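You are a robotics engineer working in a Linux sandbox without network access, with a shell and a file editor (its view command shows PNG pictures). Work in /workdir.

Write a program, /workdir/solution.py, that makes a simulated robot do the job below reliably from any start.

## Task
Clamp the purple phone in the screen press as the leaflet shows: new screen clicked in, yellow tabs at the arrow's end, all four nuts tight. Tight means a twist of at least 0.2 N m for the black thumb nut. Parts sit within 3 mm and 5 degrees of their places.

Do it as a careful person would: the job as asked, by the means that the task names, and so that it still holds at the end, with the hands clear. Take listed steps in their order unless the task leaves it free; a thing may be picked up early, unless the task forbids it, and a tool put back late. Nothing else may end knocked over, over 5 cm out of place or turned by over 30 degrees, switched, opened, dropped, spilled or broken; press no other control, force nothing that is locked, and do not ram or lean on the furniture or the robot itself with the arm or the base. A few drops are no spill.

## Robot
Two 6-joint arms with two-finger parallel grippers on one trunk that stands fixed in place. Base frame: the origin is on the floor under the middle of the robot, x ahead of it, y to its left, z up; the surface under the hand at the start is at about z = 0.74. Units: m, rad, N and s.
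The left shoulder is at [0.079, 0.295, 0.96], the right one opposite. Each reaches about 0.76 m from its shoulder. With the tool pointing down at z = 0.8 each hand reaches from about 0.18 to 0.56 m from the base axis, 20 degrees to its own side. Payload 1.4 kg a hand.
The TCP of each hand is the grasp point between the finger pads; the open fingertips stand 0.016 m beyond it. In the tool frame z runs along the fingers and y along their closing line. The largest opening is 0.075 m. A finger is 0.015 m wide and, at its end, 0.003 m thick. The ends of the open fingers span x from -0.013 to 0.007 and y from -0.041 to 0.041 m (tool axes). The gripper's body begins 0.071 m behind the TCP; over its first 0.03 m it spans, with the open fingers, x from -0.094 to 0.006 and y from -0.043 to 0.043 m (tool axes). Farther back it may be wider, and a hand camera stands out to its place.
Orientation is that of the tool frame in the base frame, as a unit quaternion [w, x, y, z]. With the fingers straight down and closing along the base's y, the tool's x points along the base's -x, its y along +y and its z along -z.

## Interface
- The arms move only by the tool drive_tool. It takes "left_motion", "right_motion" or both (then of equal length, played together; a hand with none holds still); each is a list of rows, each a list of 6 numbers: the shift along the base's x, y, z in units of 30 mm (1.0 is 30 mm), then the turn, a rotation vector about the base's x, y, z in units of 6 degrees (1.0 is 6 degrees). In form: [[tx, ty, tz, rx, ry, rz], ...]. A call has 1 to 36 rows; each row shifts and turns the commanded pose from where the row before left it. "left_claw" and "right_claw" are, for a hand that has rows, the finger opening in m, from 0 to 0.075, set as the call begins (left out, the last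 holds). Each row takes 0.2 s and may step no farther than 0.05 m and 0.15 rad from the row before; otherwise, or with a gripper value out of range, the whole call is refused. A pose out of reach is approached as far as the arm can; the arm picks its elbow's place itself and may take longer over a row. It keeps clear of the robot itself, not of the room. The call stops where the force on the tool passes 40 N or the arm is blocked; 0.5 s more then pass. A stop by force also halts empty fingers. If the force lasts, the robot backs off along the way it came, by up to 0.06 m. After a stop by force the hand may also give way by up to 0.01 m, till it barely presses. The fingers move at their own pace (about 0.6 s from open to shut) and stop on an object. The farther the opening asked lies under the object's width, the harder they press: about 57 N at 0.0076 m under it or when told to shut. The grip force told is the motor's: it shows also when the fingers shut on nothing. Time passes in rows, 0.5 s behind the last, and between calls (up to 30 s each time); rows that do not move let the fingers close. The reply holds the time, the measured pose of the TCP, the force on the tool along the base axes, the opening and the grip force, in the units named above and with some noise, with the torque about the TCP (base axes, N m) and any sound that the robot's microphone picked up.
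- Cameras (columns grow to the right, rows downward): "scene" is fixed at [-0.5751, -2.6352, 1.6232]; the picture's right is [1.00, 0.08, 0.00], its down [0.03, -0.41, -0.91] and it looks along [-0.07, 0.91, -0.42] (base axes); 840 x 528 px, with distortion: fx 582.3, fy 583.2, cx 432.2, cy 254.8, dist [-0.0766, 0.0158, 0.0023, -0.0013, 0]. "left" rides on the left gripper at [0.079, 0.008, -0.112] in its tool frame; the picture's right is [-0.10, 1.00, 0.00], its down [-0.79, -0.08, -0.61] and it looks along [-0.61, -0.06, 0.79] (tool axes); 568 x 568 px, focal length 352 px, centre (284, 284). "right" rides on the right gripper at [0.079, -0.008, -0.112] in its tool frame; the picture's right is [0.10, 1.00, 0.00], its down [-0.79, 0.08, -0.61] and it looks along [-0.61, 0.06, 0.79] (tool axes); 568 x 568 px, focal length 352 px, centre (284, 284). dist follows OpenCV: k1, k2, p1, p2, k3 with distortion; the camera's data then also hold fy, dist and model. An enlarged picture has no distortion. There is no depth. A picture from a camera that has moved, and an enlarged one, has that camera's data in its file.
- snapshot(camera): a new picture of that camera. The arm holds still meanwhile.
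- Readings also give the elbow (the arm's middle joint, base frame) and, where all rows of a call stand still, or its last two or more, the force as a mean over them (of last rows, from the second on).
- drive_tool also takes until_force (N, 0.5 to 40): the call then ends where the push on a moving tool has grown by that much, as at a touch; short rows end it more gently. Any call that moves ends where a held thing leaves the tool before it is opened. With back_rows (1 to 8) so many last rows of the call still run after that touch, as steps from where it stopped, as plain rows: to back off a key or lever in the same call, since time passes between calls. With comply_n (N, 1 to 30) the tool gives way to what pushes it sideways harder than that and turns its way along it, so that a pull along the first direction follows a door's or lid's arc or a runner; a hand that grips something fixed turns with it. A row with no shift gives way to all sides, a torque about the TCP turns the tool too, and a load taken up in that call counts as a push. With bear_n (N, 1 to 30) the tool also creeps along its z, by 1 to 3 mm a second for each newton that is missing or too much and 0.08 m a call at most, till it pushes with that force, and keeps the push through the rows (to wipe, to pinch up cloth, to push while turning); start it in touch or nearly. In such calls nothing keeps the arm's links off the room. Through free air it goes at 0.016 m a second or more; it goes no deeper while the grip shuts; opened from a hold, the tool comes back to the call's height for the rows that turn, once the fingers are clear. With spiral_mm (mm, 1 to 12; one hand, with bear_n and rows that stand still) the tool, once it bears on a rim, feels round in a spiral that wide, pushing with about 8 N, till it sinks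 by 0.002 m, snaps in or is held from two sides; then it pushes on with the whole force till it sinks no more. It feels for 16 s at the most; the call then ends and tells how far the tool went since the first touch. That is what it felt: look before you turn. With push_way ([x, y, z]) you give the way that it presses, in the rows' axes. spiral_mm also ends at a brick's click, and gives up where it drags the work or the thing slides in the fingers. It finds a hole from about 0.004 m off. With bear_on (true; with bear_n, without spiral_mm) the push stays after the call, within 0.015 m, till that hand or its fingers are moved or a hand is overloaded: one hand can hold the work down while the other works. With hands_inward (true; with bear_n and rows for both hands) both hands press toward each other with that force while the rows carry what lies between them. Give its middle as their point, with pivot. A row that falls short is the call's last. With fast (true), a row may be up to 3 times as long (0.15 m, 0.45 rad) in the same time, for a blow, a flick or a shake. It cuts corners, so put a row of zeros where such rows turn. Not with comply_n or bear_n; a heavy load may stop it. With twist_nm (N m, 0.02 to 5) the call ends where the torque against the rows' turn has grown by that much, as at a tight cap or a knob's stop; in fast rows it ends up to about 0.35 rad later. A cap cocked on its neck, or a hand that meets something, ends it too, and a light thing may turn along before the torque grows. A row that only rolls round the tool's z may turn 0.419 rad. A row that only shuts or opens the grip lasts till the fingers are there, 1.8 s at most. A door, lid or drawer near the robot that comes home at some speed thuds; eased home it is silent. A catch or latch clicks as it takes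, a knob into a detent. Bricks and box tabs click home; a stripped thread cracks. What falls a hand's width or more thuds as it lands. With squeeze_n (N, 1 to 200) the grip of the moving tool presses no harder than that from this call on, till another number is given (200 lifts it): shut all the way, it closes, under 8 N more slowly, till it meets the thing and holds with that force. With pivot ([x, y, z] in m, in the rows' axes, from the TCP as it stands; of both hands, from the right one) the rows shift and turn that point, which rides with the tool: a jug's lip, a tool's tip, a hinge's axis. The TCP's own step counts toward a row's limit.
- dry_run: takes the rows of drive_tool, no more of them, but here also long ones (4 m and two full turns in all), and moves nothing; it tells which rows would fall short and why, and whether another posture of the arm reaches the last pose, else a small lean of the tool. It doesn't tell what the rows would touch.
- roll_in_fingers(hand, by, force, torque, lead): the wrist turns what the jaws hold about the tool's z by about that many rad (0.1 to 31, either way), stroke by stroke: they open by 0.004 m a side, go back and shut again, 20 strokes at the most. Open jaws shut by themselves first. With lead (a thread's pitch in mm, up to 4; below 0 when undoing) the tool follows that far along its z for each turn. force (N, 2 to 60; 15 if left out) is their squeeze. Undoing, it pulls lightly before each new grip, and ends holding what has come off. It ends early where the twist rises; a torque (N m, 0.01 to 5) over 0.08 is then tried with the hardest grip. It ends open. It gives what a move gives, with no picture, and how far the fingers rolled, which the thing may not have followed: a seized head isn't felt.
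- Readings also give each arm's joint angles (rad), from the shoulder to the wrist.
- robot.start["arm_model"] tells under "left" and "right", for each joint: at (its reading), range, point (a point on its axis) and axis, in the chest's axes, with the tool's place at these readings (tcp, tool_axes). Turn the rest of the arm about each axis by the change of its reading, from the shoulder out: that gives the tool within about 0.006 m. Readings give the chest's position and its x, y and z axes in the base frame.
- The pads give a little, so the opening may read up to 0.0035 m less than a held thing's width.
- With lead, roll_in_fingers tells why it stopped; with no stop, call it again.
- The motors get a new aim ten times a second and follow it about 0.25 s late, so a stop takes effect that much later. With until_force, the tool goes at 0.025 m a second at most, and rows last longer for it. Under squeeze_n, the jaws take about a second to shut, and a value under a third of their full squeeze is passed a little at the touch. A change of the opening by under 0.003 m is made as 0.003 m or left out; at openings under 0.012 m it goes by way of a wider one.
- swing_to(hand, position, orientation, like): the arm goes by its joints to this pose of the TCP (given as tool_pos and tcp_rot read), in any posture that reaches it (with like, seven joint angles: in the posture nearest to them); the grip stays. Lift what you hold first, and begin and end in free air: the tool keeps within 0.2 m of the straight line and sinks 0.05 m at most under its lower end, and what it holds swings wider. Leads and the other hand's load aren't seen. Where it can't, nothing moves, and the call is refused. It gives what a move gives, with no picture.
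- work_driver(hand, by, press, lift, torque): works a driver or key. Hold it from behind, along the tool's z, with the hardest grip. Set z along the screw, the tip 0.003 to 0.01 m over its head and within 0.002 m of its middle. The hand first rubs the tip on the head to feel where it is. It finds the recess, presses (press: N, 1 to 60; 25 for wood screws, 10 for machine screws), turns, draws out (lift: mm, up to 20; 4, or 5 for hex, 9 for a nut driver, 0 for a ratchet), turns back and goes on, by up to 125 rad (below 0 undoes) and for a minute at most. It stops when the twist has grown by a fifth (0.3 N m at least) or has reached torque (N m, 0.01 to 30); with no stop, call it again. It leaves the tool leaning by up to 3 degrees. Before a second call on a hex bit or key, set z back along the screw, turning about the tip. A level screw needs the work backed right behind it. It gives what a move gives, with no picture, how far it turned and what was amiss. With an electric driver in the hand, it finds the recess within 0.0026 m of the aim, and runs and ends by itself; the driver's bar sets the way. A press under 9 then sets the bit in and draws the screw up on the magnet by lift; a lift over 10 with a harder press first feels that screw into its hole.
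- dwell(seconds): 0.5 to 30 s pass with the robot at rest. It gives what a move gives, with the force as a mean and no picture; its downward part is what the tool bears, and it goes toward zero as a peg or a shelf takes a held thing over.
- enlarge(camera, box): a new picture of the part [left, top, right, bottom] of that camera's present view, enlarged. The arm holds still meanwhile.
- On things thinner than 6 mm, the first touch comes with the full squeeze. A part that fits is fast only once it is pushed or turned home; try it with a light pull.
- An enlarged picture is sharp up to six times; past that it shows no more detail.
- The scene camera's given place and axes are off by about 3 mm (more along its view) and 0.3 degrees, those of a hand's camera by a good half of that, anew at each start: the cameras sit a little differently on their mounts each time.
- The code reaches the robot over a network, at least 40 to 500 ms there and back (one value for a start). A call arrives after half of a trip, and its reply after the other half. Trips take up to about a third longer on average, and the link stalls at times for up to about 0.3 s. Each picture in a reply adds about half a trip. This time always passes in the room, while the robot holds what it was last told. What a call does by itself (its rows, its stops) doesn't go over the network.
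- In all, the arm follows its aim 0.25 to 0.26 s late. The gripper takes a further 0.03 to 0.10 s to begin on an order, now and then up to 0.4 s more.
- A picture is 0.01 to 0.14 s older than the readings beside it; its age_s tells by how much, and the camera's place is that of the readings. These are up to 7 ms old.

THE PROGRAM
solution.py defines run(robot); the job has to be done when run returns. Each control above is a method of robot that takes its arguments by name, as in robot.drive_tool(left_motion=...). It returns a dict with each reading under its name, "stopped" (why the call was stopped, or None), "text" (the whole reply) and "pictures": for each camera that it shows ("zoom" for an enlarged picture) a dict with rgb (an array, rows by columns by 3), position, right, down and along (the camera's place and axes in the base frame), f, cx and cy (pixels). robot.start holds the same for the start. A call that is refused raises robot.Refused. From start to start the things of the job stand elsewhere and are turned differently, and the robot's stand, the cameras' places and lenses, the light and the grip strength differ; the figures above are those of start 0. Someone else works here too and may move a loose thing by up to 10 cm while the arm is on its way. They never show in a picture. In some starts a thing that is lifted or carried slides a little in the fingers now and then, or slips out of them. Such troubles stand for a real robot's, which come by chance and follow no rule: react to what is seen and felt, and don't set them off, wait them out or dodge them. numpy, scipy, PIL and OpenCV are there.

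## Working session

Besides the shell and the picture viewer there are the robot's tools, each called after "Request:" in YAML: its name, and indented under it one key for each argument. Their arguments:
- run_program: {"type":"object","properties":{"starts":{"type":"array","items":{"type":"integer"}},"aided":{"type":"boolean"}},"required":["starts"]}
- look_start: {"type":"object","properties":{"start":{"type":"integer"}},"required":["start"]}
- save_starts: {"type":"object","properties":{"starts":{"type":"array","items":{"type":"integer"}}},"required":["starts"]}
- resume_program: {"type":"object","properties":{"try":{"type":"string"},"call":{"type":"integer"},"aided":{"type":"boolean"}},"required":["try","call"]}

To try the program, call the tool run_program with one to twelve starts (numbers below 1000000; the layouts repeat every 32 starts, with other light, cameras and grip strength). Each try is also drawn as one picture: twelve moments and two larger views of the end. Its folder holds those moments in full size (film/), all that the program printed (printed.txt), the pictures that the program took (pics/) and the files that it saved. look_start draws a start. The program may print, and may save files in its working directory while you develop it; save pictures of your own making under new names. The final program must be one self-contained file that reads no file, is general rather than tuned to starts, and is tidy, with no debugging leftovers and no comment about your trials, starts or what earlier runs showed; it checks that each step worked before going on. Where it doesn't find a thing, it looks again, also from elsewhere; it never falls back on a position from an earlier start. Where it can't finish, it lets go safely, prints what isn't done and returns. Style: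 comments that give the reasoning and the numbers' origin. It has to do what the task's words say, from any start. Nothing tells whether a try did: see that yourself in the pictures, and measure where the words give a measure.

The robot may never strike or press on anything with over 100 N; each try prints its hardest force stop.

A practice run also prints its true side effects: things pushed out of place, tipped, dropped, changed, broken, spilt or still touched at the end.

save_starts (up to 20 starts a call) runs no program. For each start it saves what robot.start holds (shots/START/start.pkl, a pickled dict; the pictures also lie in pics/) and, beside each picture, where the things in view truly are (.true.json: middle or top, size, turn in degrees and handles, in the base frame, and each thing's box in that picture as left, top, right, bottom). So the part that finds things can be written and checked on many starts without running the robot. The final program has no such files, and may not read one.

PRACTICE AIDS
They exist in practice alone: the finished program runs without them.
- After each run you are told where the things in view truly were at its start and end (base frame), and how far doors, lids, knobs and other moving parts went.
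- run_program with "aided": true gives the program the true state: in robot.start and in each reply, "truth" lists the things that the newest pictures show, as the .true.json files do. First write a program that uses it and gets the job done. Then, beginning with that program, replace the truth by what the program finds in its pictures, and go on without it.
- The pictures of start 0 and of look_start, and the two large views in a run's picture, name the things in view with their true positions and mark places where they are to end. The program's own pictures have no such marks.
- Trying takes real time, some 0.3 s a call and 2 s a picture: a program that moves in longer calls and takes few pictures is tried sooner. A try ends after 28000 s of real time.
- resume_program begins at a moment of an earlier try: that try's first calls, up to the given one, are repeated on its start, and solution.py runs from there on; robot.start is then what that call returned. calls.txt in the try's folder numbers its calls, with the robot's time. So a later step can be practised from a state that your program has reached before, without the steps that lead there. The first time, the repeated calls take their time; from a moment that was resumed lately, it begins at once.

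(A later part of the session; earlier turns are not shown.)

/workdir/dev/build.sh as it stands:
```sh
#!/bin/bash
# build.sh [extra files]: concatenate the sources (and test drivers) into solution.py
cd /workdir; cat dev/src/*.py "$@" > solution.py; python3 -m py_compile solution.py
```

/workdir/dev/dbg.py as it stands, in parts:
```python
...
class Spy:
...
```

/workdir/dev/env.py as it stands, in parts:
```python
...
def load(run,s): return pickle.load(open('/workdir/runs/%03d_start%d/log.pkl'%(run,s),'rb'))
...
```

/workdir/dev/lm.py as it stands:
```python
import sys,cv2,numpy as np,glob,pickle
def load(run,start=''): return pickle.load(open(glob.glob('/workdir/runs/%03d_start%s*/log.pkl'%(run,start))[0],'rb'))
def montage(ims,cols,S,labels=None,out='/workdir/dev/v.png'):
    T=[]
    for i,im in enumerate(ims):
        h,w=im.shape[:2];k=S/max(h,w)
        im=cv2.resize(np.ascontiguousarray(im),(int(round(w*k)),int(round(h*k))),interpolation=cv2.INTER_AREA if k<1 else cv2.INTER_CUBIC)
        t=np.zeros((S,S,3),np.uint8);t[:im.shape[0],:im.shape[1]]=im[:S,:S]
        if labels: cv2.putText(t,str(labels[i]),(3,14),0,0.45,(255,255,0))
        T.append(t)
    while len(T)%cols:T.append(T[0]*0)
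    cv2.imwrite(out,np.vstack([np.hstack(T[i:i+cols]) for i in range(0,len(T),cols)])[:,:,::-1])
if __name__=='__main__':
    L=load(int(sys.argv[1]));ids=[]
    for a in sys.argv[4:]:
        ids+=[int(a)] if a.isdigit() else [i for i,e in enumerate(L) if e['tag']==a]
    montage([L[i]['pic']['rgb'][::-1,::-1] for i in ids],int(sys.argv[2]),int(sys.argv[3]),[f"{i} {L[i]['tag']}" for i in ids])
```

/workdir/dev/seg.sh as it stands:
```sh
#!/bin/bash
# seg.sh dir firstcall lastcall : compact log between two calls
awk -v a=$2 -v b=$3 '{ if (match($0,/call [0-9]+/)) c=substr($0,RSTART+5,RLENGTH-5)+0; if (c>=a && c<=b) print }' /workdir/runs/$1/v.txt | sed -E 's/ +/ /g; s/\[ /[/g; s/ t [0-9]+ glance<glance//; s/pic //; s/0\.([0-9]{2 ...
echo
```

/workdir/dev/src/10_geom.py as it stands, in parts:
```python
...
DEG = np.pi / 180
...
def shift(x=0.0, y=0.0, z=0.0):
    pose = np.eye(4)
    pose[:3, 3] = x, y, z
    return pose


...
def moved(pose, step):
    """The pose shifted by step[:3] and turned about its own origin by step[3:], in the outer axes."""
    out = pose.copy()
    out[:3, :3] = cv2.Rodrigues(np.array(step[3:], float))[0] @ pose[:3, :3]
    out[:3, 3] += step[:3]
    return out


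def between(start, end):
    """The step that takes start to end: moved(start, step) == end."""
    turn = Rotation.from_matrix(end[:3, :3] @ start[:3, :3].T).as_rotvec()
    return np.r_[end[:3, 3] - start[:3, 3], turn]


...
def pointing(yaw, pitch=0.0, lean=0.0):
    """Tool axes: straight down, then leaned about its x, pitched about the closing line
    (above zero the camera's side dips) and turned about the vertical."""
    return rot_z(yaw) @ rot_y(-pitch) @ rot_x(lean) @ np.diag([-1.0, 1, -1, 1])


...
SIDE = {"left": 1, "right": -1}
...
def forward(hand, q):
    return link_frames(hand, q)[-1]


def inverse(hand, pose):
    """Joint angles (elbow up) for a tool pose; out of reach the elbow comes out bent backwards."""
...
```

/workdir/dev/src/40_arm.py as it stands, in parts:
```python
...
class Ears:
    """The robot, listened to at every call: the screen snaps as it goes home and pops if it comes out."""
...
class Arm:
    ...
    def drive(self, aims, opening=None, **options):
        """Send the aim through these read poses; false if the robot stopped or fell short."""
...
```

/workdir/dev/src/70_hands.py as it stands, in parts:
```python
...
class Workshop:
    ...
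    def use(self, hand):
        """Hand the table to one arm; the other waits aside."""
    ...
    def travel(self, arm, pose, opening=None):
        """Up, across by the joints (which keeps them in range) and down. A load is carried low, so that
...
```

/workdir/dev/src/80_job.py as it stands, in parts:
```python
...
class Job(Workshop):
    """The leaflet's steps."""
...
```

View /workdir/start0/pics/000_scene.png

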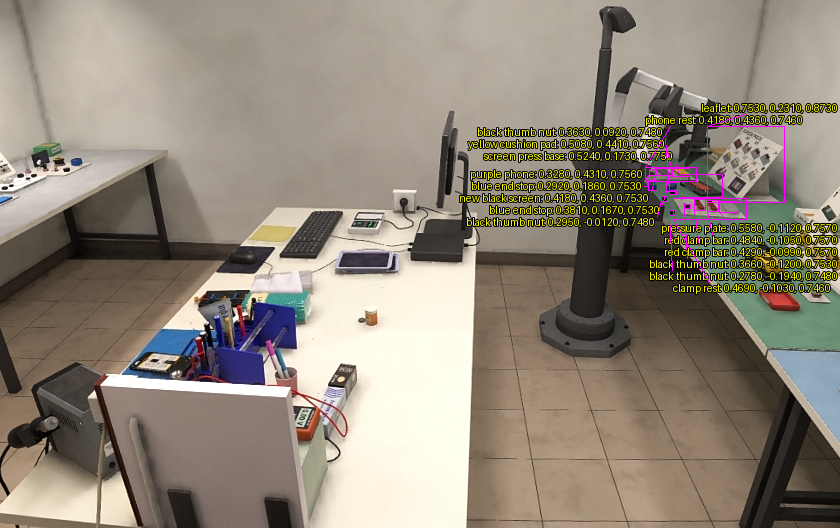

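```bash
cd /workdir/dev; ./seg.sh 028_start21 37 110 300
```

```text
 [15 call 37 t 44 calibrate_mount<survey_pictures]; mapped, missing []; == saved survey at call 37; plan stop left 1.3 yaw -90 pitch 20 lean 0 tip [-4.8 0. 12.7] to [580.9 160.9 756.3]
[16 call 41]; tool [-3.4 1.5 -0.4 0.1 -0.1 0.1] base:.84 stop:.98 stop:.96; settle left [-0.1 -0.5 -0.1 0.1 0.1 -0.1] F [-2.9 0.5 0.1]
[17 call 45]; tool [-0. 0.1 -0.5 -0. 0. -0. ] base:.78 stop:.99 stop:1.00; settle left [-0.4 -0.3 -0.3 0.1 0.1 -0.2] F [-1.1 0.1 0.7]; grip left 0.0 -> 0.0211 30.2 F [0.6 -0.2 -0.4]
[18 call 51]; tool [-0.5 0.7 -0.8 0. 0.1 0.1] base:.80 stop:.98 held .93 [-0.5 -0.2 -0.2 0.2 -0.1 0.1]; take stop True
[19 call 55]; tool [0.2 -1.7 -0.9 -0. -0. -0.2] base:.97 plate:1.00 held .93 [0. 0. 0. 0. -0. -0.]; settle left [1.6 -0.4 1.7 -0.1 0.1 0.1] F [-6.6 1.6 -0.7]
[20 call 59]; tool [-0.1 -1.4 0.6 0.1 -0.1 -0.2] base:.98 held .95 [0. 0. 0. 0. -0. 0.]; misfit stop [2.6 2.3] [1.4 -2.1 2.3 -0.1 -0. -0.1]; settle left [-2.1 -0.3 -2.6 0. 0.1 -0.2] F [6.8 -1.8 -1.9]
[21 call 63]; tool [-0.2 0.9 -0.7 0.1 0.1 0.1] base:.97 held .93 [0. 0. 0. 0. 0. 0.]; misfit stop [2.1 -3.2] [-2.1 0.5 -3.3 0.1 0.2 -0. ]; settle left [-0.2 -0.4 -0.1 -0. 0.1 -0.1] F [5.3 -1.8 -1.2]
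[22 call 67]; tool [-0.2 -0.8 -0.1 0.1 -0. -0.1] base:.97 held .93 [0. 0. 0. 0. 0. 0.]; misfit stop [1.6 -0.2] [-0.4 -1.4 -0.3 0. 0.1 -0.3]; settle left [0.1 0.6 0.4 0.2 -0.2 0.2] F [5.3 -2.6 -1.9]
[23 call 71]; tool [-0.1 0.1 -0.3 -0. 0. 0. ] base:.98 held .93 [0. 0. 0. 0. 0. 0.]; misfit stop [1. 0.2] [-0.1 0.8 0.1 0.1 -0.1 0.2]; settle left [-1.2 1. -2.7 0. 0.1 0.2] F [7.1 -1.5 -1.6]
[24 call 75]; tool [-0.3 -0.6 -0.2 0.1 0. -0.1] base:.98 held .96 [0. 0. 0. 0. -0. 0.]; misfit stop [1.4 -2.8] [-1.4 0.2 -2.9 0.1 0.1 0. ]; misfit stop [1.4 -2.8] [-1.4 0.2 -2.9 0.1 0.1 0. ]
[25 call 79]; tool [0.1 0. 0.3 0. -0. -0. ] base:.97 held .84 [0. 0. 0. 0. -0. 0.]; settle left [0.1 0.8 -0.5 0.1 -0.1 -0. ] F [-2. 0.7 -1.4]
[26 call 83]; tool [-0.2 -0.4 -0.1 0.1 -0. -0. ] base:.97 held .92 [0. 0. 0. 0. 0. 0.]; misfit stop [0.3 -0.5] [-0.1 0.3 -0.6 0.2 -0.1 -0.1]
[27 call 85]; tool [0.5 -0.7 2. -0.1 -0.2 -0. ] base:.95 held .88 [-0. 0. 0. 0. 0. 0.]; misfit stop [3.1 11.5] [2.6 -1.4 11.1 -0.2 -0.5 -0.2]
[28 call 89]; tool [-0.2 -1. -0.4 0. -0. -0.1] base:.97 plate:1.00 held .90 [-0. 0. -0. 0. 0. 0.]; settle left [0.7 1.1 0.4 -0. -0. 0. ] F [6.3 -2.6 -1.7]
[29 call 93]; tool [-0.2 -0.2 -0.6 0. 0. -0. ] base:.96 held .88 [-0. 0. 0. 0. 0. 0.]; misfit stop [1.1 -0.2] [0.6 0.8 -0.2 -0. 0. -0. ]; settle left [0.6 -0.8 1.3 -0.1 0. 0.1] F [-4.7 1.1 -2.6]
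[30 call 97]; tool [0.3 0.7 0.2 0.1 -0. 0. ] base:.97 held .86 [-0. 0. 0. 0. 0. 0.]; misfit stop [0.8 1.5] [0.8 0.1 1.5 0. -0. 0.1]; settle left [0.9 0.3 0.5 -0. -0.1 -0. ] F [-5. 1.9 -0.4]
[31 call 101]; tool [-0.1 -0.3 0.2 0. -0. -0. ] base:.97 held .86 [-0. 0. 0. 0. 0. 0.]; misfit stop [0.9 0.8] [0.9 -0.1 0.8 -0. -0.1 -0.1]; settle left [-0.9 0.6 -1.6 0.1 0.3 0.2] F [4.2 -1.6 -1.4]
[32 call 105]; tool [0. 0.3 -0.4 0.1 0. -0. ] base:.97 held .88 [-0. 0. 0. 0. 0. 0.]; misfit stop [1.4 -1.8] [-0.9 0.9 -2. 0.2 0.3 0.2]; settle left [2.6 -0.7 4.4 -0.2 -0.4 0. ] F [-0.5 -0.6 0.7]
[33 call 109]; tool [0.2 -0. 0.3 0. -0.1 0. ] base:.98 held .87 [-0. 0. 0. 0. 0. 0.]; misfit stop [3.2 5. ] [3. -0.8 4.7 -0.2 -0.4 0.1]; misfit stop [3.2 5. ] [3. -0.8 4.7 -0.2 -0.4 0.1]; put False; 
```

```bash
cd /workdir/dev; cat > d12.py <<'EOF'
def run(robot):
    w = Job(Ears(Spy(robot)))
    out = []
    for hand, s in SIDE.items():
        arm = w.use(hand)
        for pi, (x, y, pitch) in enumerate([(0.58, 0.16, 25), (0.44, 0.25, 0), (0.29, 0.3, 0)]):
            P = shift(x, y * s, 0.88) @ pointing(-0.2 * s * (pi == 0), pitch * DEG)
            w.travel(arm, P)
            q0 = inverse(hand, arm.aim)
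            def go(tag, offs):
                arm.drive([forward(hand, q0 + np.ones(6) * o * DEG) for o in offs])
                out.append(dict(hand=hand, pi=pi, tag=tag, q0=q0, off=offs[-1], e=(inverse(hand, arm.reading) - inverse(hand, arm.aim)) / DEG,
                                F=arm.reply[hand + '_force'], T=arm.reply[hand + '_ft_torque'], stop=arm.reply['stopped'], J=arm.reply[hand + '_joint angles']))
            sg = np.array([1, 1, -1, 1, 1, 1.])
            ramp = lambda a: [a * sg * k for k in (1, 1, 1, .75, .5, .25, 0)]
            for a in (1.5, -1.5):
                go(f'slow{a}', ramp(a)); go(f'wait{a}', [0 * sg] * 10)
                go(f'step{a}', [a * sg] * 3 + [0 * sg])
            for per, amp, n in [(1, .45, 10), (1, .9, 10), (1, 1.35, 14), (2, .6, 16), (2, .9, 20)]:
                for a in (1.5, -1.5):
                    fade = [amp * (1 - k / n) * (-1) ** (k // per) * sg * [1, 1, 1, 2.5, 2.5, 3] for k in range(n)]
                    go(f'shake {per} {amp} {a}', ramp(a) + fade + [0 * sg])
            for amp in (.45, .9, 1.35):
                for a in (1, -1):
                    go(f'cut {amp} {a}', ramp(-1.5 * a) + [a * amp * sg * k for k in (1, -1, 1, -1, 1, 0)])
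    pickle.dump(out, open('fr.pkl', 'wb'))
EOF
./build.sh dev/dbg.py dev/d12.py
```

```text
(no output)
```

Request:
run_program:
  starts: [0,2,10,21]

```text
start 0: the program ran to its end; ended at 538 s after 144 calls; force stops 0; side effects: none; picture: runs/029_start0/film.png
truly, at the start (base frame, m): screen press base middle [0.524, 0.173, 0.775], turned -76.0 degrees; purple phone middle [0.328, 0.431, 0.756], turned -87.0 degrees; yellow cushion pad middle [0.508, 0.441, 0.756], turned -87.0 degrees; pressure plate middle [0.558, -0.112, 0.757], turned -96.0 degrees; blue end stop middle [0.381, 0.167, 0.753], turned -36.0 degrees; red clamp bar middle [0.484, -0.105, 0.757], turned -96.0 degrees; blue end stop middle [0.292, 0.186, 0.753], turned 172.0 degrees; red clamp bar middle [0.429, -0.099, 0.757], turned -96.0 degrees; new black screen middle [0.418, 0.436, 0.753], turned -87.0 degrees; black thumb nut middle [0.363, 0.092, 0.748], turned 56.0 degrees; black thumb nut middle [0.295, -0.012, 0.748], turned -76.0 degrees; black thumb nut middle [0.366, -0.12, 0.753], turned -96.0 degrees; black thumb nut middle [0.278, -0.194, 0.748], turned 166.0 degrees; clamp rest middle [0.469, -0.103, 0.746], turned -96.0 degrees; phone rest middle [0.418, 0.436, 0.746], turned -87.0 degrees; leaflet middle [0.753, 0.231, 0.873], turned -89.0 degrees
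truly, at the end (base frame, m): screen press base middle [0.524, 0.173, 0.775], turned -76.0 degrees; purple phone middle [0.328, 0.431, 0.756], turned -87.0 degrees; yellow cushion pad middle [0.508, 0.441, 0.756], turned -87.0 degrees; pressure plate middle [0.558, -0.112, 0.757], turned -96.0 degrees; blue end stop middle [0.381, 0.167, 0.753], turned -36.0 degrees; red clamp bar middle [0.484, -0.105, 0.757], turned -96.0 degrees; blue end stop middle [0.292, 0.186, 0.753], turned 172.0 degrees; red clamp bar middle [0.429, -0.099, 0.757], turned -96.0 degrees; new black screen middle [0.418, 0.436, 0.753], turned -87.0 degrees; black thumb nut middle [0.363, 0.092, 0.748], turned 56.0 degrees; black thumb nut middle [0.295, -0.012, 0.748], turned -76.0 degrees; black thumb nut middle [0.366, -0.12, 0.753], turned -96.0 degrees; black thumb nut middle [0.278, -0.194, 0.748], turned 166.0 degrees; phone rest middle [0.418, 0.436, 0.746], turned -87.0 degrees; clamp rest middle [0.469, -0.103, 0.746], turned -96.0 degrees; screw stand middle [0.538, -0.54, 0.746], turned -90.0 degrees

start 2: the program ran to its end; ended at 523 s after 144 calls; force stops 0; side effects: none; picture: runs/029_start2/film.png
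truly, at the start (base frame, m): screen press base middle [0.49, 0.186, 0.775], turned 114.0 degrees; purple phone middle [0.386, 0.473, 0.756], turned -89.0 degrees; yellow cushion pad middle [0.566, 0.475, 0.756], turned -89.0 degrees; pressure plate middle [0.538, -0.13, 0.757], turned -104.0 degrees; blue end stop middle [0.331, 0.291, 0.753], turned 73.0 degrees; red clamp bar middle [0.465, -0.111, 0.757], turned -104.0 degrees; blue end stop middle [0.342, 0.103, 0.753], turned 52.0 degrees; red clamp bar middle [0.412, -0.098, 0.757], turned -104.0 degrees; new black screen middle [0.476, 0.474, 0.753], turned -89.0 degrees; black thumb nut middle [0.32, -0.017, 0.751], turned -86.0 degrees; black thumb nut middle [0.349, -0.069, 0.753], turned 171.0 degrees; black thumb nut middle [0.347, -0.11, 0.753], turned -104.0 degrees; black thumb nut middle [0.256, -0.152, 0.748], turned 59.0 degrees; clamp rest middle [0.451, -0.107, 0.746], turned -104.0 degrees; phone rest middle [0.476, 0.474, 0.746], turned -89.0 degrees
truly, at the end (base frame, m): screen press base middle [0.49, 0.186, 0.775], turned 114.0 degrees; purple phone middle [0.386, 0.473, 0.756], turned -89.0 degrees; yellow cushion pad middle [0.566, 0.475, 0.756], turned -89.0 degrees; pressure plate middle [0.538, -0.13, 0.757], turned -104.0 degrees; blue end stop middle [0.331, 0.291, 0.753], turned 73.0 degrees; red clamp bar middle [0.465, -0.111, 0.757], turned -104.0 degrees; blue end stop middle [0.342, 0.103, 0.753], turned 52.0 degrees; red clamp bar middle [0.412, -0.098, 0.757], turned -104.0 degrees; new black screen middle [0.476, 0.474, 0.753], turned -89.0 degrees; black thumb nut middle [0.32, -0.017, 0.751], turned -86.0 degrees; black thumb nut middle [0.349, -0.069, 0.753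], turned 171.0 degrees; black thumb nut middle [0.347, -0.11, 0.753], turned -104.0 degrees; black thumb nut middle [0.256, -0.152, 0.748], turned 59.0 degrees; clamp rest middle [0.451, -0.107, 0.746], turned -104.0 degrees; phone rest middle [0.476, 0.474, 0.746], turned -89.0 degrees; screw stand middle [0.538, -0.54, 0.746], turned -90.0 degrees

start 10: the program ran to its end; ended at 575 s after 144 calls; force stops 0; side effects: none; picture: runs/029_start10/film.png
truly, at the start (base frame, m): screen press base middle [0.445, 0.276, 0.775], turned -23.0 degrees; purple phone middle [0.298, 0.569, 0.756], turned -82.0 degrees; yellow cushion pad middle [0.477, 0.593, 0.756], turned -82.0 degrees; pressure plate middle [0.505, 0.027, 0.757], turned -92.0 degrees; blue end stop middle [0.28, 0.337, 0.753], turned 33.0 degrees; red clamp bar middle [0.43, 0.029, 0.757], turned -92.0 degrees; blue end stop middle [0.289, 0.197, 0.753], turned 1.0 degrees; red clamp bar middle [0.375, 0.031, 0.757], turned -92.0 degrees; new black screen middle [0.387, 0.581, 0.753], turned -82.0 degrees; black thumb nut middle [0.305, 0.119, 0.753], turned -92.0 degrees; black thumb nut middle [0.228, 0.111, 0.748], turned 176.0 degrees; black thumb nut middle [0.235, -0.001, 0.748], turned -123.0 degrees; black thumb nut middle [0.236, -0.091, 0.748], turned 169.0 degrees; clamp rest middle [0.415, 0.03, 0.746], turned -92.0 degrees; leaflet middle [0.7, 0.295, 0.873], turned -91.0 degrees
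truly, at the end (base frame, m): screen press base middle [0.445, 0.276, 0.775], turned -23.0 degrees; purple phone middle [0.298, 0.569, 0.756], turned -82.0 degrees; yellow cushion pad middle [0.477, 0.593, 0.756], turned -82.0 degrees; pressure plate middle [0.505, 0.027, 0.757], turned -92.0 degrees; blue end stop middle [0.28, 0.337, 0.753], turned 33.0 degrees; red clamp bar middle [0.43, 0.029, 0.757], turned -92.0 degrees; blue end stop middle [0.289, 0.197, 0.753], turned 1.0 degrees; red clamp bar middle [0.375, 0.031, 0.757], turned -92.0 degrees; new black screen middle [0.387, 0.581, 0.753], turned -82.0 degrees; black thumb nut middle [0.305, 0.119, 0.753], turned -92.0 degrees; black thumb nut middle [0.228, 0.111, 0.748], turned 176.0 degrees; black thumb nut middle [0.235, -0.001, 0.748], turned -123.0 degrees; black thumb nut middle [0.236, -0.091, 0.748], turned 169.0 degrees; screw stand middle [0.488, -0.44, 0.746], turned -90.0 degrees; phone rest middle [0.387, 0.581, 0.746], turned -82.0 degrees; knurled thumb screw middle [0.408, -0.585, 0.783], turned -90.0 degrees

start 21: the program ran to its end; ended at 521 s after 144 calls; force stops 0; side effects: none; picture: runs/029_start21/film.png
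truly, at the start (base frame, m): screen press base middle [0.556, 0.233, 0.775], turned 107.0 degrees; purple phone middle [0.457, 0.514, 0.756], turned -84.0 degrees; yellow cushion pad middle [0.635, 0.534, 0.756], turned -84.0 degrees; pressure plate middle [0.648, -0.044, 0.757], turned -88.0 degrees; blue end stop middle [0.415, 0.259, 0.753], turned -106.0 degrees; red clamp bar middle [0.573, -0.046, 0.757], turned -88.0 degrees; blue end stop middle [0.412, 0.141, 0.753], turned -77.0 degrees; red clamp bar middle [0.518, -0.048, 0.757], turned -88.0 degrees; new black screen middle [0.546, 0.524, 0.753], turned -84.0 degrees; black thumb nut middle [0.383, 0.073, 0.748], turned -146.0 degrees; black thumb nut middle [0.436, 0.044, 0.753], turned 126.0 degrees; black thumb nut middle [0.459, -0.078, 0.753], turned -88.0 degrees; black thumb nut middle [0.428, -0.15, 0.753], turned 117.0 degrees; screw stand middle [0.638, -0.49, 0.746], turned -90.0 degrees; yellow rear shell middle [0.558, -0.69, 0.771], turned -90.0 degrees; clamp rest middle [0.558, -0.047, 0.746], turned -88.0 degrees
truly, at the end (base frame, m): screen press base middle [0.556, 0.233, 0.775], turned 107.0 degrees; purple phone middle [0.457, 0.514, 0.756], turned -84.0 degrees; yellow cushion pad middle [0.635, 0.534, 0.756], turned -84.0 degrees; pressure plate middle [0.648, -0.044, 0.757], turned -88.0 degrees; blue end stop middle [0.415, 0.259, 0.753], turned -106.0 degrees; red clamp bar middle [0.573, -0.046, 0.757], turned -88.0 degrees; blue end stop middle [0.412, 0.141, 0.753], turned -77.0 degrees; red clamp bar middle [0.518, -0.048, 0.757], turned -88.0 degrees; new black screen middle [0.546, 0.524, 0.753], turned -84.0 degrees; black thumb nut middle [0.383, 0.073,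 0.748], turned -146.0 degrees; black thumb nut middle [0.436, 0.044, 0.753], turned 126.0 degrees; black thumb nut middle [0.459, -0.078, 0.753], turned -88.0 degrees; black thumb nut middle [0.428, -0.15, 0.753], turned 117.0 degrees; phone rest middle [0.546, 0.524, 0.746], turned -84.0 degrees; clamp rest middle [0.558, -0.047, 0.746], turned -88.0 degrees; screw stand middle [0.638, -0.49, 0.746], turned -90.0 degrees
```

```bash
cd /workdir/dev; cat > t22.py <<'EOF'
import pickle,numpy as np,sys
np.set_printoptions(precision=2,suppress=True,linewidth=200,sign=' ',floatmode='fixed')
for s in (0,2,10,21):
    O=pickle.load(open(f'../runs/029_start{s}/fr.pkl','rb'))
    for hand in ('left','right'):
        for pi in range(3):
            E={o['tag']:o['e'] for o in O if o['hand']==hand and o['pi']==pi}
            sg=np.array([1,1,-1,1,1,1])
            d=lambda t:(E[t+'1.5']-E[t+'-1.5'])/2*sg; m=lambda t:(E[t+'1.5']+E[t+'-1.5'])/2
            print(s,hand[0],pi,'d',d('slow'),'mid',m('slow'),'wait',d('wait')[:3],'step',d('step')[:3])
EOF
python3 t22.py
```

```text
0 l 0 d [ 0.06  0.27  0.24  0.46  0.16  0.22] mid [ 0.00 -0.15  0.40 -0.33  0.02 -0.01] wait [ 0.03  0.24  0.16] step [ 0.04  0.50  0.55]
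0 l 1 d [ 0.06  0.36  0.27  0.35  0.29  0.41] mid [-0.01 -0.30  0.27 -0.01  0.12 -0.01] wait [ 0.04  0.35  0.29] step [ 0.06  0.17  0.15]
0 l 2 d [ 0.14  0.13  0.21  0.31  0.34  0.37] mid [-0.25 -0.54  0.81 -0.38 -0.12 -0.02] wait [ 0.15  0.10  0.18] step [ 0.21  0.16  0.21]
0 r 0 d [ 0.04  0.11 -0.14  0.08  0.18  0.20] mid [ 0.01 -0.19  0.47 -0.41  0.03 -0.01] wait [ 0.02  0.14 -0.04] step [ 0.08  0.19 -0.04]
0 r 1 d [ 0.03  0.35  0.29  0.27  0.31  0.20] mid [-0.05 -0.08 -0.13  0.17  0.12 -0.11] wait [ 0.04  0.31  0.19] step [ 0.19  0.38  0.31]
0 r 2 d [ 0.05  0.15  0.18  0.31  0.29  0.28] mid [-0.17 -0.68  0.87 -0.37 -0.06 -0.28] wait [ 0.04  0.18  0.20] step [ 0.18  0.34  0.35]
2 l 0 d [ 0.07  0.06 -0.20  0.14  0.36  0.24] mid [-0.03 -0.13  0.32 -0.14  0.03 -0.10] wait [ 0.06  0.03 -0.24] step [-0.05  0.49  0.60]
2 l 1 d [ 0.07  0.26  0.16  0.33  0.24  0.47] mid [ 0.03 -0.22  0.21 -0.03  0.06 -0.03] wait [ 0.04  0.28  0.22] step [ 0.06  0.25  0.10]
2 l 2 d [ 0.10  0.28  0.23  0.35  0.23  0.39] mid [-0.17 -0.29  0.41 -0.06 -0.00 -0.23] wait [ 0.10  0.26  0.20] step [ 0.06  0.17  0.08]
2 r 0 d [ 0.09  0.17 -0.10  0.11  0.21  0.35] mid [-0.08  0.20 -0.27  0.32 -0.17 -0.03] wait [ 0.07  0.16 -0.13] step [ 0.11  0.19 -0.04]
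2 r 1 d [ 0.06  0.23  0.17  0.26  0.25  0.28] mid [-0.02 -0.29  0.28 -0.05 -0.05  0.10] wait [ 0.01  0.18  0.06] step [ 0.10  0.37  0.45]
2 r 2 d [ 0.13  0.20  0.16  0.24  0.40  0.53] mid [-0.20 -0.64  0.71 -0.24 -0.06 -0.15] wait [ 0.10  0.19  0.14] step [-0.00  0.12  0.22]
10 l 0 d [ 0.14  0.13 -0.18 -0.07  0.46  0.23] mid [ 0.05 -0.22  0.58 -0.49  0.05  0.04] wait [ 0.13  0.12 -0.21] step [ 0.04  0.31  0.24]
10 l 1 d [ 0.03  0.35  0.28  0.37  0.29  0.26] mid [-0.14 -0.19  0.19 -0.05  0.12  0.09] wait [-0.00  0.34  0.27] step [ 0.07  0.19 -0.00]
10 l 2 d [ 0.06  0.19  0.02  0.06  0.29  0.18] mid [-0.22 -0.52  0.84 -0.43 -0.17 -0.22] wait [ 0.01  0.11 -0.04] step [ 0.13  0.12  0.05]
10 r 0 d [ 0.14  0.25  0.01  0.07  0.58  0.31] mid [ 0.07  0.14 -0.08  0.00  0.19  0.26] wait [ 0.12  0.27  0.06] step [ 0.06  0.38  0.31]
10 r 1 d [ 0.03  0.25  0.25  0.37  0.24  0.37] mid [ 0.09 -0.02 -0.08  0.13  0.28  0.09] wait [ 0.03  0.24  0.23] step [ 0.05  0.28  0.30]
10 r 2 d [ 0.05  0.17  0.10  0.22  0.23  0.46] mid [ 0.01 -0.31  0.58 -0.21 -0.00 -0.05] wait [ 0.05  0.16  0.09] step [ 0.13  0.28  0.25]
21 l 0 d [ 0.07  0.41  0.26  0.40  0.44  0.17] mid [ 0.07  0.10 -0.08  0.04  0.11  0.17] wait [ 0.06  0.37  0.19] step [-0.14  0.40  0.54]
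21 l 1 d [ 0.05  0.23  0.15  0.36  0.29  0.33] mid [-0.07 -0.29  0.29 -0.16  0.13  0.10] wait [ 0.06  0.20  0.13] step [ 0.00  0.40  0.53]
21 l 2 d [ 0.20  0.00  0.01  0.24  0.46  0.37] mid [-0.05 -0.45  0.67 -0.22  0.11  0.12] wait [ 0.16  0.02 -0.02] step [ 0.05  0.09  0.05]
21 r 0 d [ 0.15  0.16 -0.02  0.07  0.45  0.17] mid [-0.02 -0.07  0.35 -0.18 -0.03 -0.07] wait [ 0.11  0.16  0.07] step [ 0.04  0.51  0.42]
21 r 1 d [ 0.04  0.13 -0.11  0.10  0.42  0.33] mid [ 0.04 -0.09 -0.13  0.29  0.11  0.10] wait [ 0.02  0.07 -0.11] step [ 0.15  0.26  0.20]
21 r 2 d [ 0.10  0.01 -0.02  0.20  0.40  0.33] mid [-0.07 -0.59  0.76 -0.29  0.06 -0.07] wait [ 0.09  0.04 -0.00] step [ 0.16  0.05 -0.04]
```

```bash
cd /workdir/dev; cat > t23.py <<'EOF'
import pickle,numpy as np,sys
np.set_printoptions(precision=2,suppress=True,linewidth=200,sign=' ',floatmode='fixed')
sg=np.array([1,1,-1,1,1,1])
for s,hand,pi in ((0,'left',0),(21,'left',0),(10,'left',1)):
    O=pickle.load(open(f'../runs/029_start{s}/fr.pkl','rb'))
    print(s,hand,pi)
    for o in O:
        if o['hand']==hand and o['pi']==pi: print('  %-20s'%o['tag'],o['e']*sg,o['F'],o['stop'] or '')
EOF
python3 t23.py
```

```text
0 left 0
  slow1.5              [ 0.06  0.12 -0.16  0.13  0.18  0.20] [8.1, -3.1, 1.0] 
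  wait1.5              [ 0.01  0.09 -0.22  0.10  0.16  0.16] [4.9, -2.1, -0.1] 
  step1.5              [ 0.07  0.76  0.79  0.71  0.23  0.10] [0.0, 0.0, -1.4] 
  slow-1.5             [-0.05 -0.43 -0.64 -0.79 -0.13 -0.23] [-6.4, 3.0, -0.6] 
  wait-1.5             [-0.05 -0.39 -0.55 -0.73 -0.13 -0.22] [-6.2, 1.8, -0.6] 
  step-1.5             [-0.00 -0.23 -0.30 -0.61  0.13 -0.12] [-10.2, 3.1, -1.3] 
  shake 1 0.45 1.5     [-0.01  0.00  0.22 -0.09  0.04  0.15] [-6.9, 2.0, -1.2] 
  shake 1 0.45 -1.5    [ 0.02 -0.29 -0.62 -0.41 -0.04 -0.04] [0.3, -0.4, -0.3] 
  shake 1 0.9 1.5      [-0.00 -0.35 -0.54 -0.37  0.11  0.02] [-3.9, 1.1, -1.9] 
  shake 1 0.9 -1.5     [ 0.04 -0.25 -0.32 -0.01  0.11  0.19] [-5.0, 1.7, -1.1] 
  shake 1 1.35 1.5     [ 0.03 -0.37 -0.60 -0.76  0.09  0.17] [-4.2, 2.1, -2.0] 
  shake 1 1.35 -1.5    [-0.01 -0.36 -0.51 -0.33  0.08 -0.10] [2.2, -1.0, 0.3] 
  shake 2 0.6 1.5      [ 0.03 -0.34 -0.52 -0.23  0.21  0.03] [-0.2, 0.4, 0.0] 
  shake 2 0.6 -1.5     [-0.02 -0.34 -0.36 -0.21  0.12  0.12] [-1.1, -0.1, 0.1] 
  shake 2 0.9 1.5      [-0.07 -0.17 -0.03 -0.04  0.03 -0.26] [1.8, -0.7, 1.3] 
  shake 2 0.9 -1.5     [-0.04 -0.36 -0.37 -0.32 -0.03 -0.10] [-3.6, 1.0, -0.9] 
  cut 0.45 1           [ 0.00 -0.30 -0.80 -0.30  0.17  0.03] [-1.8, 1.5, -1.2] 
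  cut 0.45 -1          [-0.08 -0.52 -0.91 -0.70  0.00  0.08] [-5.3, 0.5, -1.3] 
  cut 0.9 1            [ 0.09 -0.16 -0.26 -0.03  0.11  0.13] [-1.8, 1.6, 0.3] 
  cut 0.9 -1           [-0.06 -0.37 -0.22 -0.02  0.01 -0.36] [-6.4, 2.2, -0.8] 
  cut 1.35 1           [ 0.07 -0.07 -0.35  0.02  0.22  0.32] [9.7, -3.4, 0.5] 
  cut 1.35 -1          [ 0.02 -0.56 -0.52 -0.34  0.24 -0.11] [-8.9, 3.1, -2.2] 
21 left 0
  slow1.5              [ 0.14  0.51  0.34  0.44  0.55  0.34] [2.2, -1.9, -1.6] 
  wait1.5              [ 0.14  0.54  0.42  0.48  0.55  0.33] [0.9, -0.2, -1.7] 
  step1.5              [-0.13  0.23  0.07  0.26  0.21  0.00] [9.9, -2.2, 0.5] 
  slow-1.5             [ 0.00 -0.30 -0.19 -0.36 -0.32 -0.00] [-10.2, 2.7, -0.6] 
  wait-1.5             [ 0.01 -0.19  0.04 -0.24 -0.32  0.01] [-6.6, 2.4, -1.3] 
  step-1.5             [ 0.15 -0.57 -1.00 -0.99  0.09  0.04] [-9.2, 2.2, -2.1] 
  shake 1 0.45 1.5     [-0.00  0.14  0.28  0.16 -0.04  0.05] [-6.9, 0.8, -1.7] 
  shake 1 0.45 -1.5    [-0.06 -0.01 -0.09 -0.04 -0.01  0.24] [-2.0, 0.3, -1.0] 
  shake 1 0.9 1.5      [-0.04  0.06  0.11  0.22 -0.01 -0.20] [4.6, -1.0, 1.0] 
  shake 1 0.9 -1.5     [ 0.03 -0.09  0.05  0.23  0.20  0.05] [1.3, -0.3, 0.0] 
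  shake 1 1.35 1.5     [ 0.09 -0.20 -0.36 -0.34  0.14  0.10] [-3.3, 0.4, -1.9] 
  shake 1 1.35 -1.5    [-0.12 -0.14 -0.17 -0.12 -0.05  0.06] [-4.1, 0.2, -0.8] 
  shake 2 0.6 1.5      [-0.04 -0.21 -0.20 -0.19  0.01  0.12] [-6.0, 1.6, -0.7] 
  shake 2 0.6 -1.5     [-0.01 -0.10 -0.13 -0.08  0.19 -0.01] [-1.3, 0.2, 0.1] 
  shake 2 0.9 1.5      [ 0.00 -0.21 -0.45 -0.31  0.12  0.14] [-0.9, 1.0, -1.6] 
  shake 2 0.9 -1.5     [ 0.08 -0.33 -0.87 -0.46  0.22  0.09] [2.0, -1.1, -0.3] 
  cut 0.45 1           [ 0.07 -0.32 -0.11  0.04  0.25  0.06] [-6.2, 1.6, -1.2] 
  cut 0.45 -1          [ 0.04 -0.31 -0.33 -0.32  0.17  0.16] [-9.8, 2.3, -1.3] 
  cut 0.9 1            [-0.01  0.17  0.34  0.36  0.18  0.13] [-2.7, 0.8, -1.1] 
  cut 0.9 -1           [-0.12 -0.16 -0.18 -0.22 -0.08 -0.17] [-4.7, 2.5, -0.1] 
  cut 1.35 1           [ 0.03 -0.05 -0.23  0.01  0.20  0.17] [5.0, -1.0, -0.8] 
  cut 1.35 -1          [-0.08 -0.44 -0.26 -0.15 -0.13 -0.00] [3.1, -0.2, 1.3] 
10 left 1
  slow1.5              [-0.11  0.16  0.08  0.32  0.41  0.35] [1.6, -1.1, -1.9] 
  wait1.5              [-0.15  0.17  0.12  0.35  0.41  0.31] [1.4, -0.3, -1.3] 
  step1.5              [-0.00 -0.04 -0.14 -0.04  0.46  0.11] [7.3, -1.1, 0.4] 
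  slow-1.5             [-0.16 -0.53 -0.47 -0.42 -0.18 -0.16] [-4.5, 0.2, -0.8] 
  wait-1.5             [-0.15 -0.51 -0.41 -0.38 -0.18 -0.15] [-4.1, 1.6, 0.2] 
  step-1.5             [-0.14 -0.41 -0.13 -0.20 -0.18 -0.48] [-3.1, 1.4, 1.4] 
  shake 1 0.45 1.5     [-0.07 -0.27 -0.44 -0.15  0.23 -0.07] [-0.2, -0.2, -0.2] 
  shake 1 0.45 -1.5    [-0.15 -0.20 -0.42 -0.21  0.11 -0.38] [-2.1, -0.2, -0.6] 
  shake 1 0.9 1.5      [-0.24 -0.12 -0.19 -0.06  0.11 -0.24] [-1.2, 0.4, -1.8] 
  shake 1 0.9 -1.5     [-0.10 -0.27 -0.22 -0.05  0.13 -0.10] [1.4, -0.7, 0.4] 
  shake 1 1.35 1.5     [-0.02 -0.17 -0.24 -0.04  0.23 -0.25] [3.0, -0.2, 0.0] 
  shake 1 1.35 -1.5    [-0.05 -0.24 -0.16 -0.03  0.13 -0.17] [-2.9, 0.6, -0.5] 
  shake 2 0.6 1.5      [ 0.02 -0.49 -0.86 -0.58  0.14  0.02] [-0.5, 0.5, -0.2] 
  shake 2 0.6 -1.5     [-0.08 -0.60 -0.83 -0.44  0.14  0.15] [-0.1, 0.5, 0.1] 
  shake 2 0.9 1.5      [-0.04 -0.62 -0.95 -0.66  0.15 -0.04] [-1.4, 0.4, 0.2] 
  shake 2 0.9 -1.5     [ 0.03 -0.48 -1.12 -0.72  0.24  0.03] [4.8, -0.5, 0.2] 
  cut 0.45 1           [ 0.09 -0.51 -1.05 -0.74  0.25 -0.14] [4.2, -0.2, 0.3] 
  cut 0.45 -1          [-0.17 -0.36 -0.87 -0.39 -0.01 -0.29] [5.3, -0.3, 0.3] 
  cut 0.9 1            [ 0.22 -0.46 -1.20 -0.57  0.44  0.22] [4.0, -0.5, -0.5] 
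  cut 0.9 -1           [-0.07 -0.56 -0.99 -0.79 -0.08 -0.42] [-6.4, 0.5, -1.7] 
  cut 1.35 1           [ 0.15 -0.09 -0.68 -0.45  0.21  0.15] [5.8, -1.1, 0.6] 
  cut 1.35 -1          [-0.13 -0.70 -0.97 -0.65 -0.30 -0.36] [-2.5, 0.6, 1.1] 
```

```bash
cd /workdir/dev; cat > t24.py <<'EOF'
from env import *
np.set_printoptions(precision=1,suppress=True,linewidth=200,sign=' ',floatmode='fixed')
for s,hand in ((10,'left'),):
    O=pickle.load(open(f'../runs/029_start{s}/fr.pkl','rb'))
    for o in O:
        if o['hand']==hand:
            d=between(forward(hand,o['q0']),forward(hand,o['q0']+o['e']*DEG))
            print(o['pi'],'%-18s'%o['tag'],d[:3]*1e3,d[3:]/DEG,o['F'])
EOF
python3 t24.py; cat env.py | head -20
```

```text
0 slow1.5            [-1.0 -0.3 -2.8] [ 0.4  0.0  0.3] [6.7, -0.9, 0.4]
0 wait1.5            [-1.0 -0.2 -2.8] [ 0.4  0.0  0.3] [5.0, -1.1, 0.8]
0 step1.5            [-0.8  0.9 -2.2] [ 0.3  0.2  0.1] [7.3, -2.8, 0.6]
0 slow-1.5           [ 0.4 -0.3  1.4] [-0.4 -0.3 -0.3] [-7.3, 2.0, -1.1]
0 wait-1.5           [ 0.4 -0.4  1.5] [-0.4 -0.3 -0.3] [-4.7, 1.2, -0.3]
0 step-1.5           [ 0.4  0.2  1.4] [-0.2 -0.4 -0.2] [-9.0, 3.5, -1.1]
0 shake 1 0.45 1.5   [-0.1 -0.2 -0.1] [-0.1  0.0 -0.2] [-4.8, 2.1, 0.0]
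0 shake 1 0.45 -1.5  [ 0.2 -0.3  0.4] [ 0.2  0.0  0.1] [-5.0, 1.2, -1.3]
0 shake 1 0.9 1.5    [-0.2  0.3 -0.3] [ 0.2 -0.1 -0.0] [4.1, -1.3, 0.9]
0 shake 1 0.9 -1.5   [-2.2  0.7 -2.0] [ 0.0  0.3 -0.2] [7.4, -1.9, 0.6]
0 shake 1 1.35 1.5   [ 0.2  0.0  0.8] [ 0.2 -0.3 -0.0] [2.6, -0.5, 1.8]
0 shake 1 1.35 -1.5  [ 0.0  0.3 -0.0] [-0.1 -0.2  0.2] [-8.1, 2.5, -0.9]
0 shake 2 0.6 1.5    [-0.8  1.0 -1.7] [ 0.2  0.3 -0.0] [6.7, -0.9, 1.0]
0 shake 2 0.6 -1.5   [-0.4  1.1  0.6] [ 0.1 -0.1 -0.0] [-1.0, -0.3, -0.5]
0 shake 2 0.9 1.5    [ 0.2  0.2  0.5] [ 0.2 -0.1 -0.0] [2.2, -0.9, 0.7]
0 shake 2 0.9 -1.5   [-1.1  0.9 -1.6] [ 0.3 -0.1  0.0] [5.9, -1.4, 0.4]
0 cut 0.45 1         [-0.9  1.1 -0.2] [ 0.1  0.2 -0.0] [-3.8, 1.8, -1.4]
0 cut 0.45 -1        [-0.2  0.7  1.0] [ 0.0 -0.2  0.2] [-5.4, 1.7, 0.0]
0 cut 0.9 1          [-0.6 -0.2  0.3] [ 0.1 -0.1  0.2] [3.8, -1.8, 0.2]
0 cut 0.9 -1         [ 1.2  2.3  1.7] [ 0.2 -0.3  0.1] [-7.0, 2.6, -0.6]
0 cut 1.35 1         [-1.7  1.0 -1.3] [ 0.2  0.1  0.3] [10.3, -1.8, -0.1]
0 cut 1.35 -1        [-1.4  2.6 -1.1] [-0.0  0.0 -0.2] [-3.3, 1.5, -1.0]
1 slow1.5            [-0.9  1.8 -0.5] [ 0.5  0.3  0.5] [1.6, -1.1, -1.9]
1 wait1.5            [-0.8  2.1 -0.4] [ 0.5  0.3  0.5] [1.4, -0.3, -1.3]
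1 step1.5            [-0.3  1.3 -0.3] [ 0.5 -0.0  0.1] [7.3, -1.1, 0.4]
1 slow-1.5           [ 0.2  0.7  1.4] [-0.2 -0.5 -0.0] [-4.5, 0.2, -0.8]
1 wait-1.5           [ 0.3  0.6  1.5] [-0.2 -0.5 -0.0] [-4.1, 1.6, 0.2]
1 step-1.5           [ 0.8  0.7  2.0] [-0.2 -0.5 -0.3] [-3.1, 1.4, 1.4]
1 shake 1 0.45 1.5   [-1.1  1.3  0.0] [ 0.2 -0.0 -0.0] [-0.2, -0.2, -0.2]
1 shake 1 0.45 -1.5  [-0.8  1.7 -0.4] [ 0.1 -0.0 -0.2] [-2.1, -0.2, -0.6]
1 shake 1 0.9 1.5    [-0.3  2.2  0.0] [ 0.1  0.0 -0.0] [-1.2, 0.4, -1.8]
1 shake 1 0.9 -1.5   [-0.4  1.2  0.9] [ 0.1 -0.1 -0.0] [1.4, -0.7, 0.4]
1 shake 1 1.35 1.5   [-0.7  1.1  0.2] [ 0.2 -0.0 -0.2] [3.0, -0.2, 0.0]
1 shake 1 1.35 -1.5  [-0.3  0.9  0.9] [ 0.1 -0.1 -0.1] [-2.9, 0.6, -0.5]
1 shake 2 0.6 1.5    [-1.2  0.4 -0.4] [ 0.1 -0.2 -0.0] [-0.5, 0.5, -0.2]
1 shake 2 0.6 -1.5   [-1.4  1.0  0.5] [ 0.1 -0.2  0.2] [-0.1, 0.5, 0.1]
1 shake 2 0.9 1.5    [-1.1  0.9  0.0] [ 0.1 -0.3 -0.0] [-1.4, 0.4, 0.2]
1 shake 2 0.9 -1.5   [-1.9  0.7 -1.5] [ 0.2 -0.1 -0.0] [4.8, -0.5, 0.2]
1 cut 0.45 1         [-1.5  0.4 -1.1] [ 0.2 -0.2 -0.2] [4.2, -0.2, 0.3]
1 cut 0.45 -1        [-2.1  1.6 -1.1] [-0.0  0.1 -0.1] [5.3, -0.3, 0.3]
1 cut 0.9 1          [-3.1  0.0 -1.8] [ 0.5  0.1 -0.0] [4.0, -0.5, -0.5]
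1 cut 0.9 -1         [-0.9  0.7 -0.6] [-0.1 -0.3 -0.3] [-6.4, 0.5, -1.7]
1 cut 1.35 1         [-1.5 -0.3 -2.2] [ 0.2  0.1 -0.0] [5.8, -1.1, 0.6]
1 cut 1.35 -1        [-1.2  0.4  0.5] [-0.3 -0.3 -0.2] [-2.5, 0.6, 1.1]
2 slow1.5            [-2.9  1.0 -1.7] [ 0.1  0.1  0.1] [3.8, -1.5, -0.5]
2 wait1.5            [-3.0  1.2 -1.5] [ 0.1  0.0  0.2] [2.5, -1.5, 0.6]
2 step1.5            [-3.0  1.0 -1.0] [ 0.3  0.2  0.0] [0.5, -0.6, -0.3]
2 slow-1.5           [-2.1  0.1 -0.6] [-0.5 -0.3 -0.1] [-2.6, 0.8, -1.3]
2 wait-1.5           [-2.0  0.0 -0.5] [-0.5 -0.3 -0.2] [-1.3, 0.7, -0.8]
2 step-1.5           [-2.4  0.5 -0.6] [-0.3 -0.1 -0.3] [-4.3, 0.6, -1.2]
2 shake 1 0.45 1.5   [-3.3  0.5 -1.3] [-0.1  0.1 -0.2] [-0.3, -0.3, -2.1]
2 shake 1 0.45 -1.5  [-3.3  0.5 -0.8] [-0.1  0.1 -0.1] [-0.4, -0.1, 0.2]
2 shake 1 0.9 1.5    [-3.5  0.6 -0.4] [-0.0  0.1  0.0] [-0.6, 0.6, 0.8]
2 shake 1 0.9 -1.5   [-3.7  0.5 -0.6] [-0.1  0.0 -0.1] [-0.1, -0.3, 0.5]
2 shake 1 1.35 1.5   [-3.7  0.1 -0.7] [-0.2  0.0 -0.2] [1.4, 0.2, 0.7]
2 shake 1 1.35 -1.5  [-4.3  1.7 -0.2] [-0.1  0.0 -0.0] [-3.0, -0.5, -0.1]
2 shake 2 0.6 1.5    [-3.2  1.3 -0.3] [-0.2 -0.1  0.1] [0.7, -0.5, 0.5]
2 shake 2 0.6 -1.5   [-4.2  0.5 -0.6] [-0.2  0.0 -0.0] [-3.5, -0.4, 1.0]
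2 shake 2 0.9 1.5    [-3.5  0.4 -0.1] [-0.2 -0.1 -0.0] [-0.4, -0.3, 0.6]
2 shake 2 0.9 -1.5   [-4.7  0.8 -0.2] [ 0.0 -0.1  0.0] [0.9, -0.1, -0.6]
2 cut 0.45 1         [-4.3  0.2 -0.1] [-0.1  0.1 -0.1] [1.8, -0.4, 0.4]
2 cut 0.45 -1        [-4.3  0.4  0.3] [-0.2 -0.1 -0.1] [-1.5, 0.7, -0.8]
2 cut 0.9 1          [-5.1  1.2  0.0] [-0.0  0.0  0.2] [2.4, -0.2, 0.2]
2 cut 0.9 -1         [-4.6  0.8  0.1] [-0.3 -0.3 -0.1] [-2.8, 1.1, 0.2]
2 cut 1.35 1         [-5.0  0.5  0.2] [ 0.1  0.2  0.1] [5.0, -0.7, 0.3]
2 cut 1.35 -1        [-5.3 -0.5  0.5] [-0.2 -0.6 -0.2] [-3.2, 1.7, -0.2]
import sys,glob,pickle,json,time;sys.path.insert(0,'/workdir/dev')
for f in sorted(glob.glob('/workdir/dev/src/*.py')): exec(compile(open(f).read(),f,'exec'))
from lm import montage
from kin import things
np.set_printoptions(precision=2,suppress=True,linewidth=180)
NAMES={'screen press base':'base','purple phone':'phone','new black screen':'screen','yellow cushion pad':'pad','pressure plate':'plate','red clamp bar':'bar','blue end stop':'stop','black thumb nut':'nut'}
def load(run,s): return pickle.load(open('/workdir/runs/%03d_start%d/log.pkl'%(run,s),'rb'))
class Fake:
    def __init__(s,n): s.start=pickle.load(open(f'/workdir/shots/{n}/start.pkl','rb'))
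def mkview(a,e):
    a.reply=e['reply']
    return View(dict(rgb=e['rgb'],f=e['f'],cx=e['c'][0],cy=e['c'][1]),a.tool,a.mount,hand_shape(round(a.width,4)),a.gain)
def draw(v,bodies,scene=(),k=1):
    im=np.clip(v.rgb,0,255).astype(np.uint8);im=cv2.resize(im,None,fx=k,fy=k,interpolation=cv2.INTER_CUBIC)
    for b in bodies:
        P,N,O=outline(v,b,list(bodies)+list(scene))
        if not len(P): continue
        uv=v.project(apply(b.pose,P))
        for u in uv: cv2.circle(im,tuple(((u+.5)*k*8-4).astype(int)),8,(255,0,255),-1,cv2.LINE_AA,3)
    return im
```

```bash
cd /workdir/dev; cat > d12.py <<'EOF'
def run(robot):
    w = Job(Ears(Spy(robot)))
    out = []
    for hand, s in (('left', 1),):
        arm = w.use(hand)
        for pi, (x, y, pitch) in enumerate([(0.58, 0.16, 25), (0.42, 0.25, 0)]):
            P = shift(x, y * s, 0.88) @ pointing(-0.2 * s * (pi == 0), pitch * DEG)
            w.travel(arm, P)
            for name, sg in (('all', np.array([1, 1, -1, 1, 1, 1.])), ('sh', np.array([0, 1, 0, 0, 0, 0.])), ('el', np.array([0, 0, 1, 0, 0, 0.]))):
                for st in [.8] + [-.12] * 10 + [.12] * 10 + [-.8]:
                    q = inverse(hand, arm.reading)
                    step = between(forward(hand, q), forward(hand, q + sg * st * DEG))
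                    arm.drive([moved(arm.aim, step)] * 2)
                    out.append(dict(hand=hand, pi=pi, name=name, st=st, dq=(inverse(hand, arm.reading) - q) / DEG, J=arm.reply[hand + '_joint angles'],
                                    F=arm.reply[hand + '_force'], T=arm.reply[hand + '_ft_torque'], q=q))
    pickle.dump(out, open('fr.pkl', 'wb'))
    print(arm.reply['text'])
EOF
./build.sh dev/dbg.py dev/d12.py
```

```text
(no output)
```

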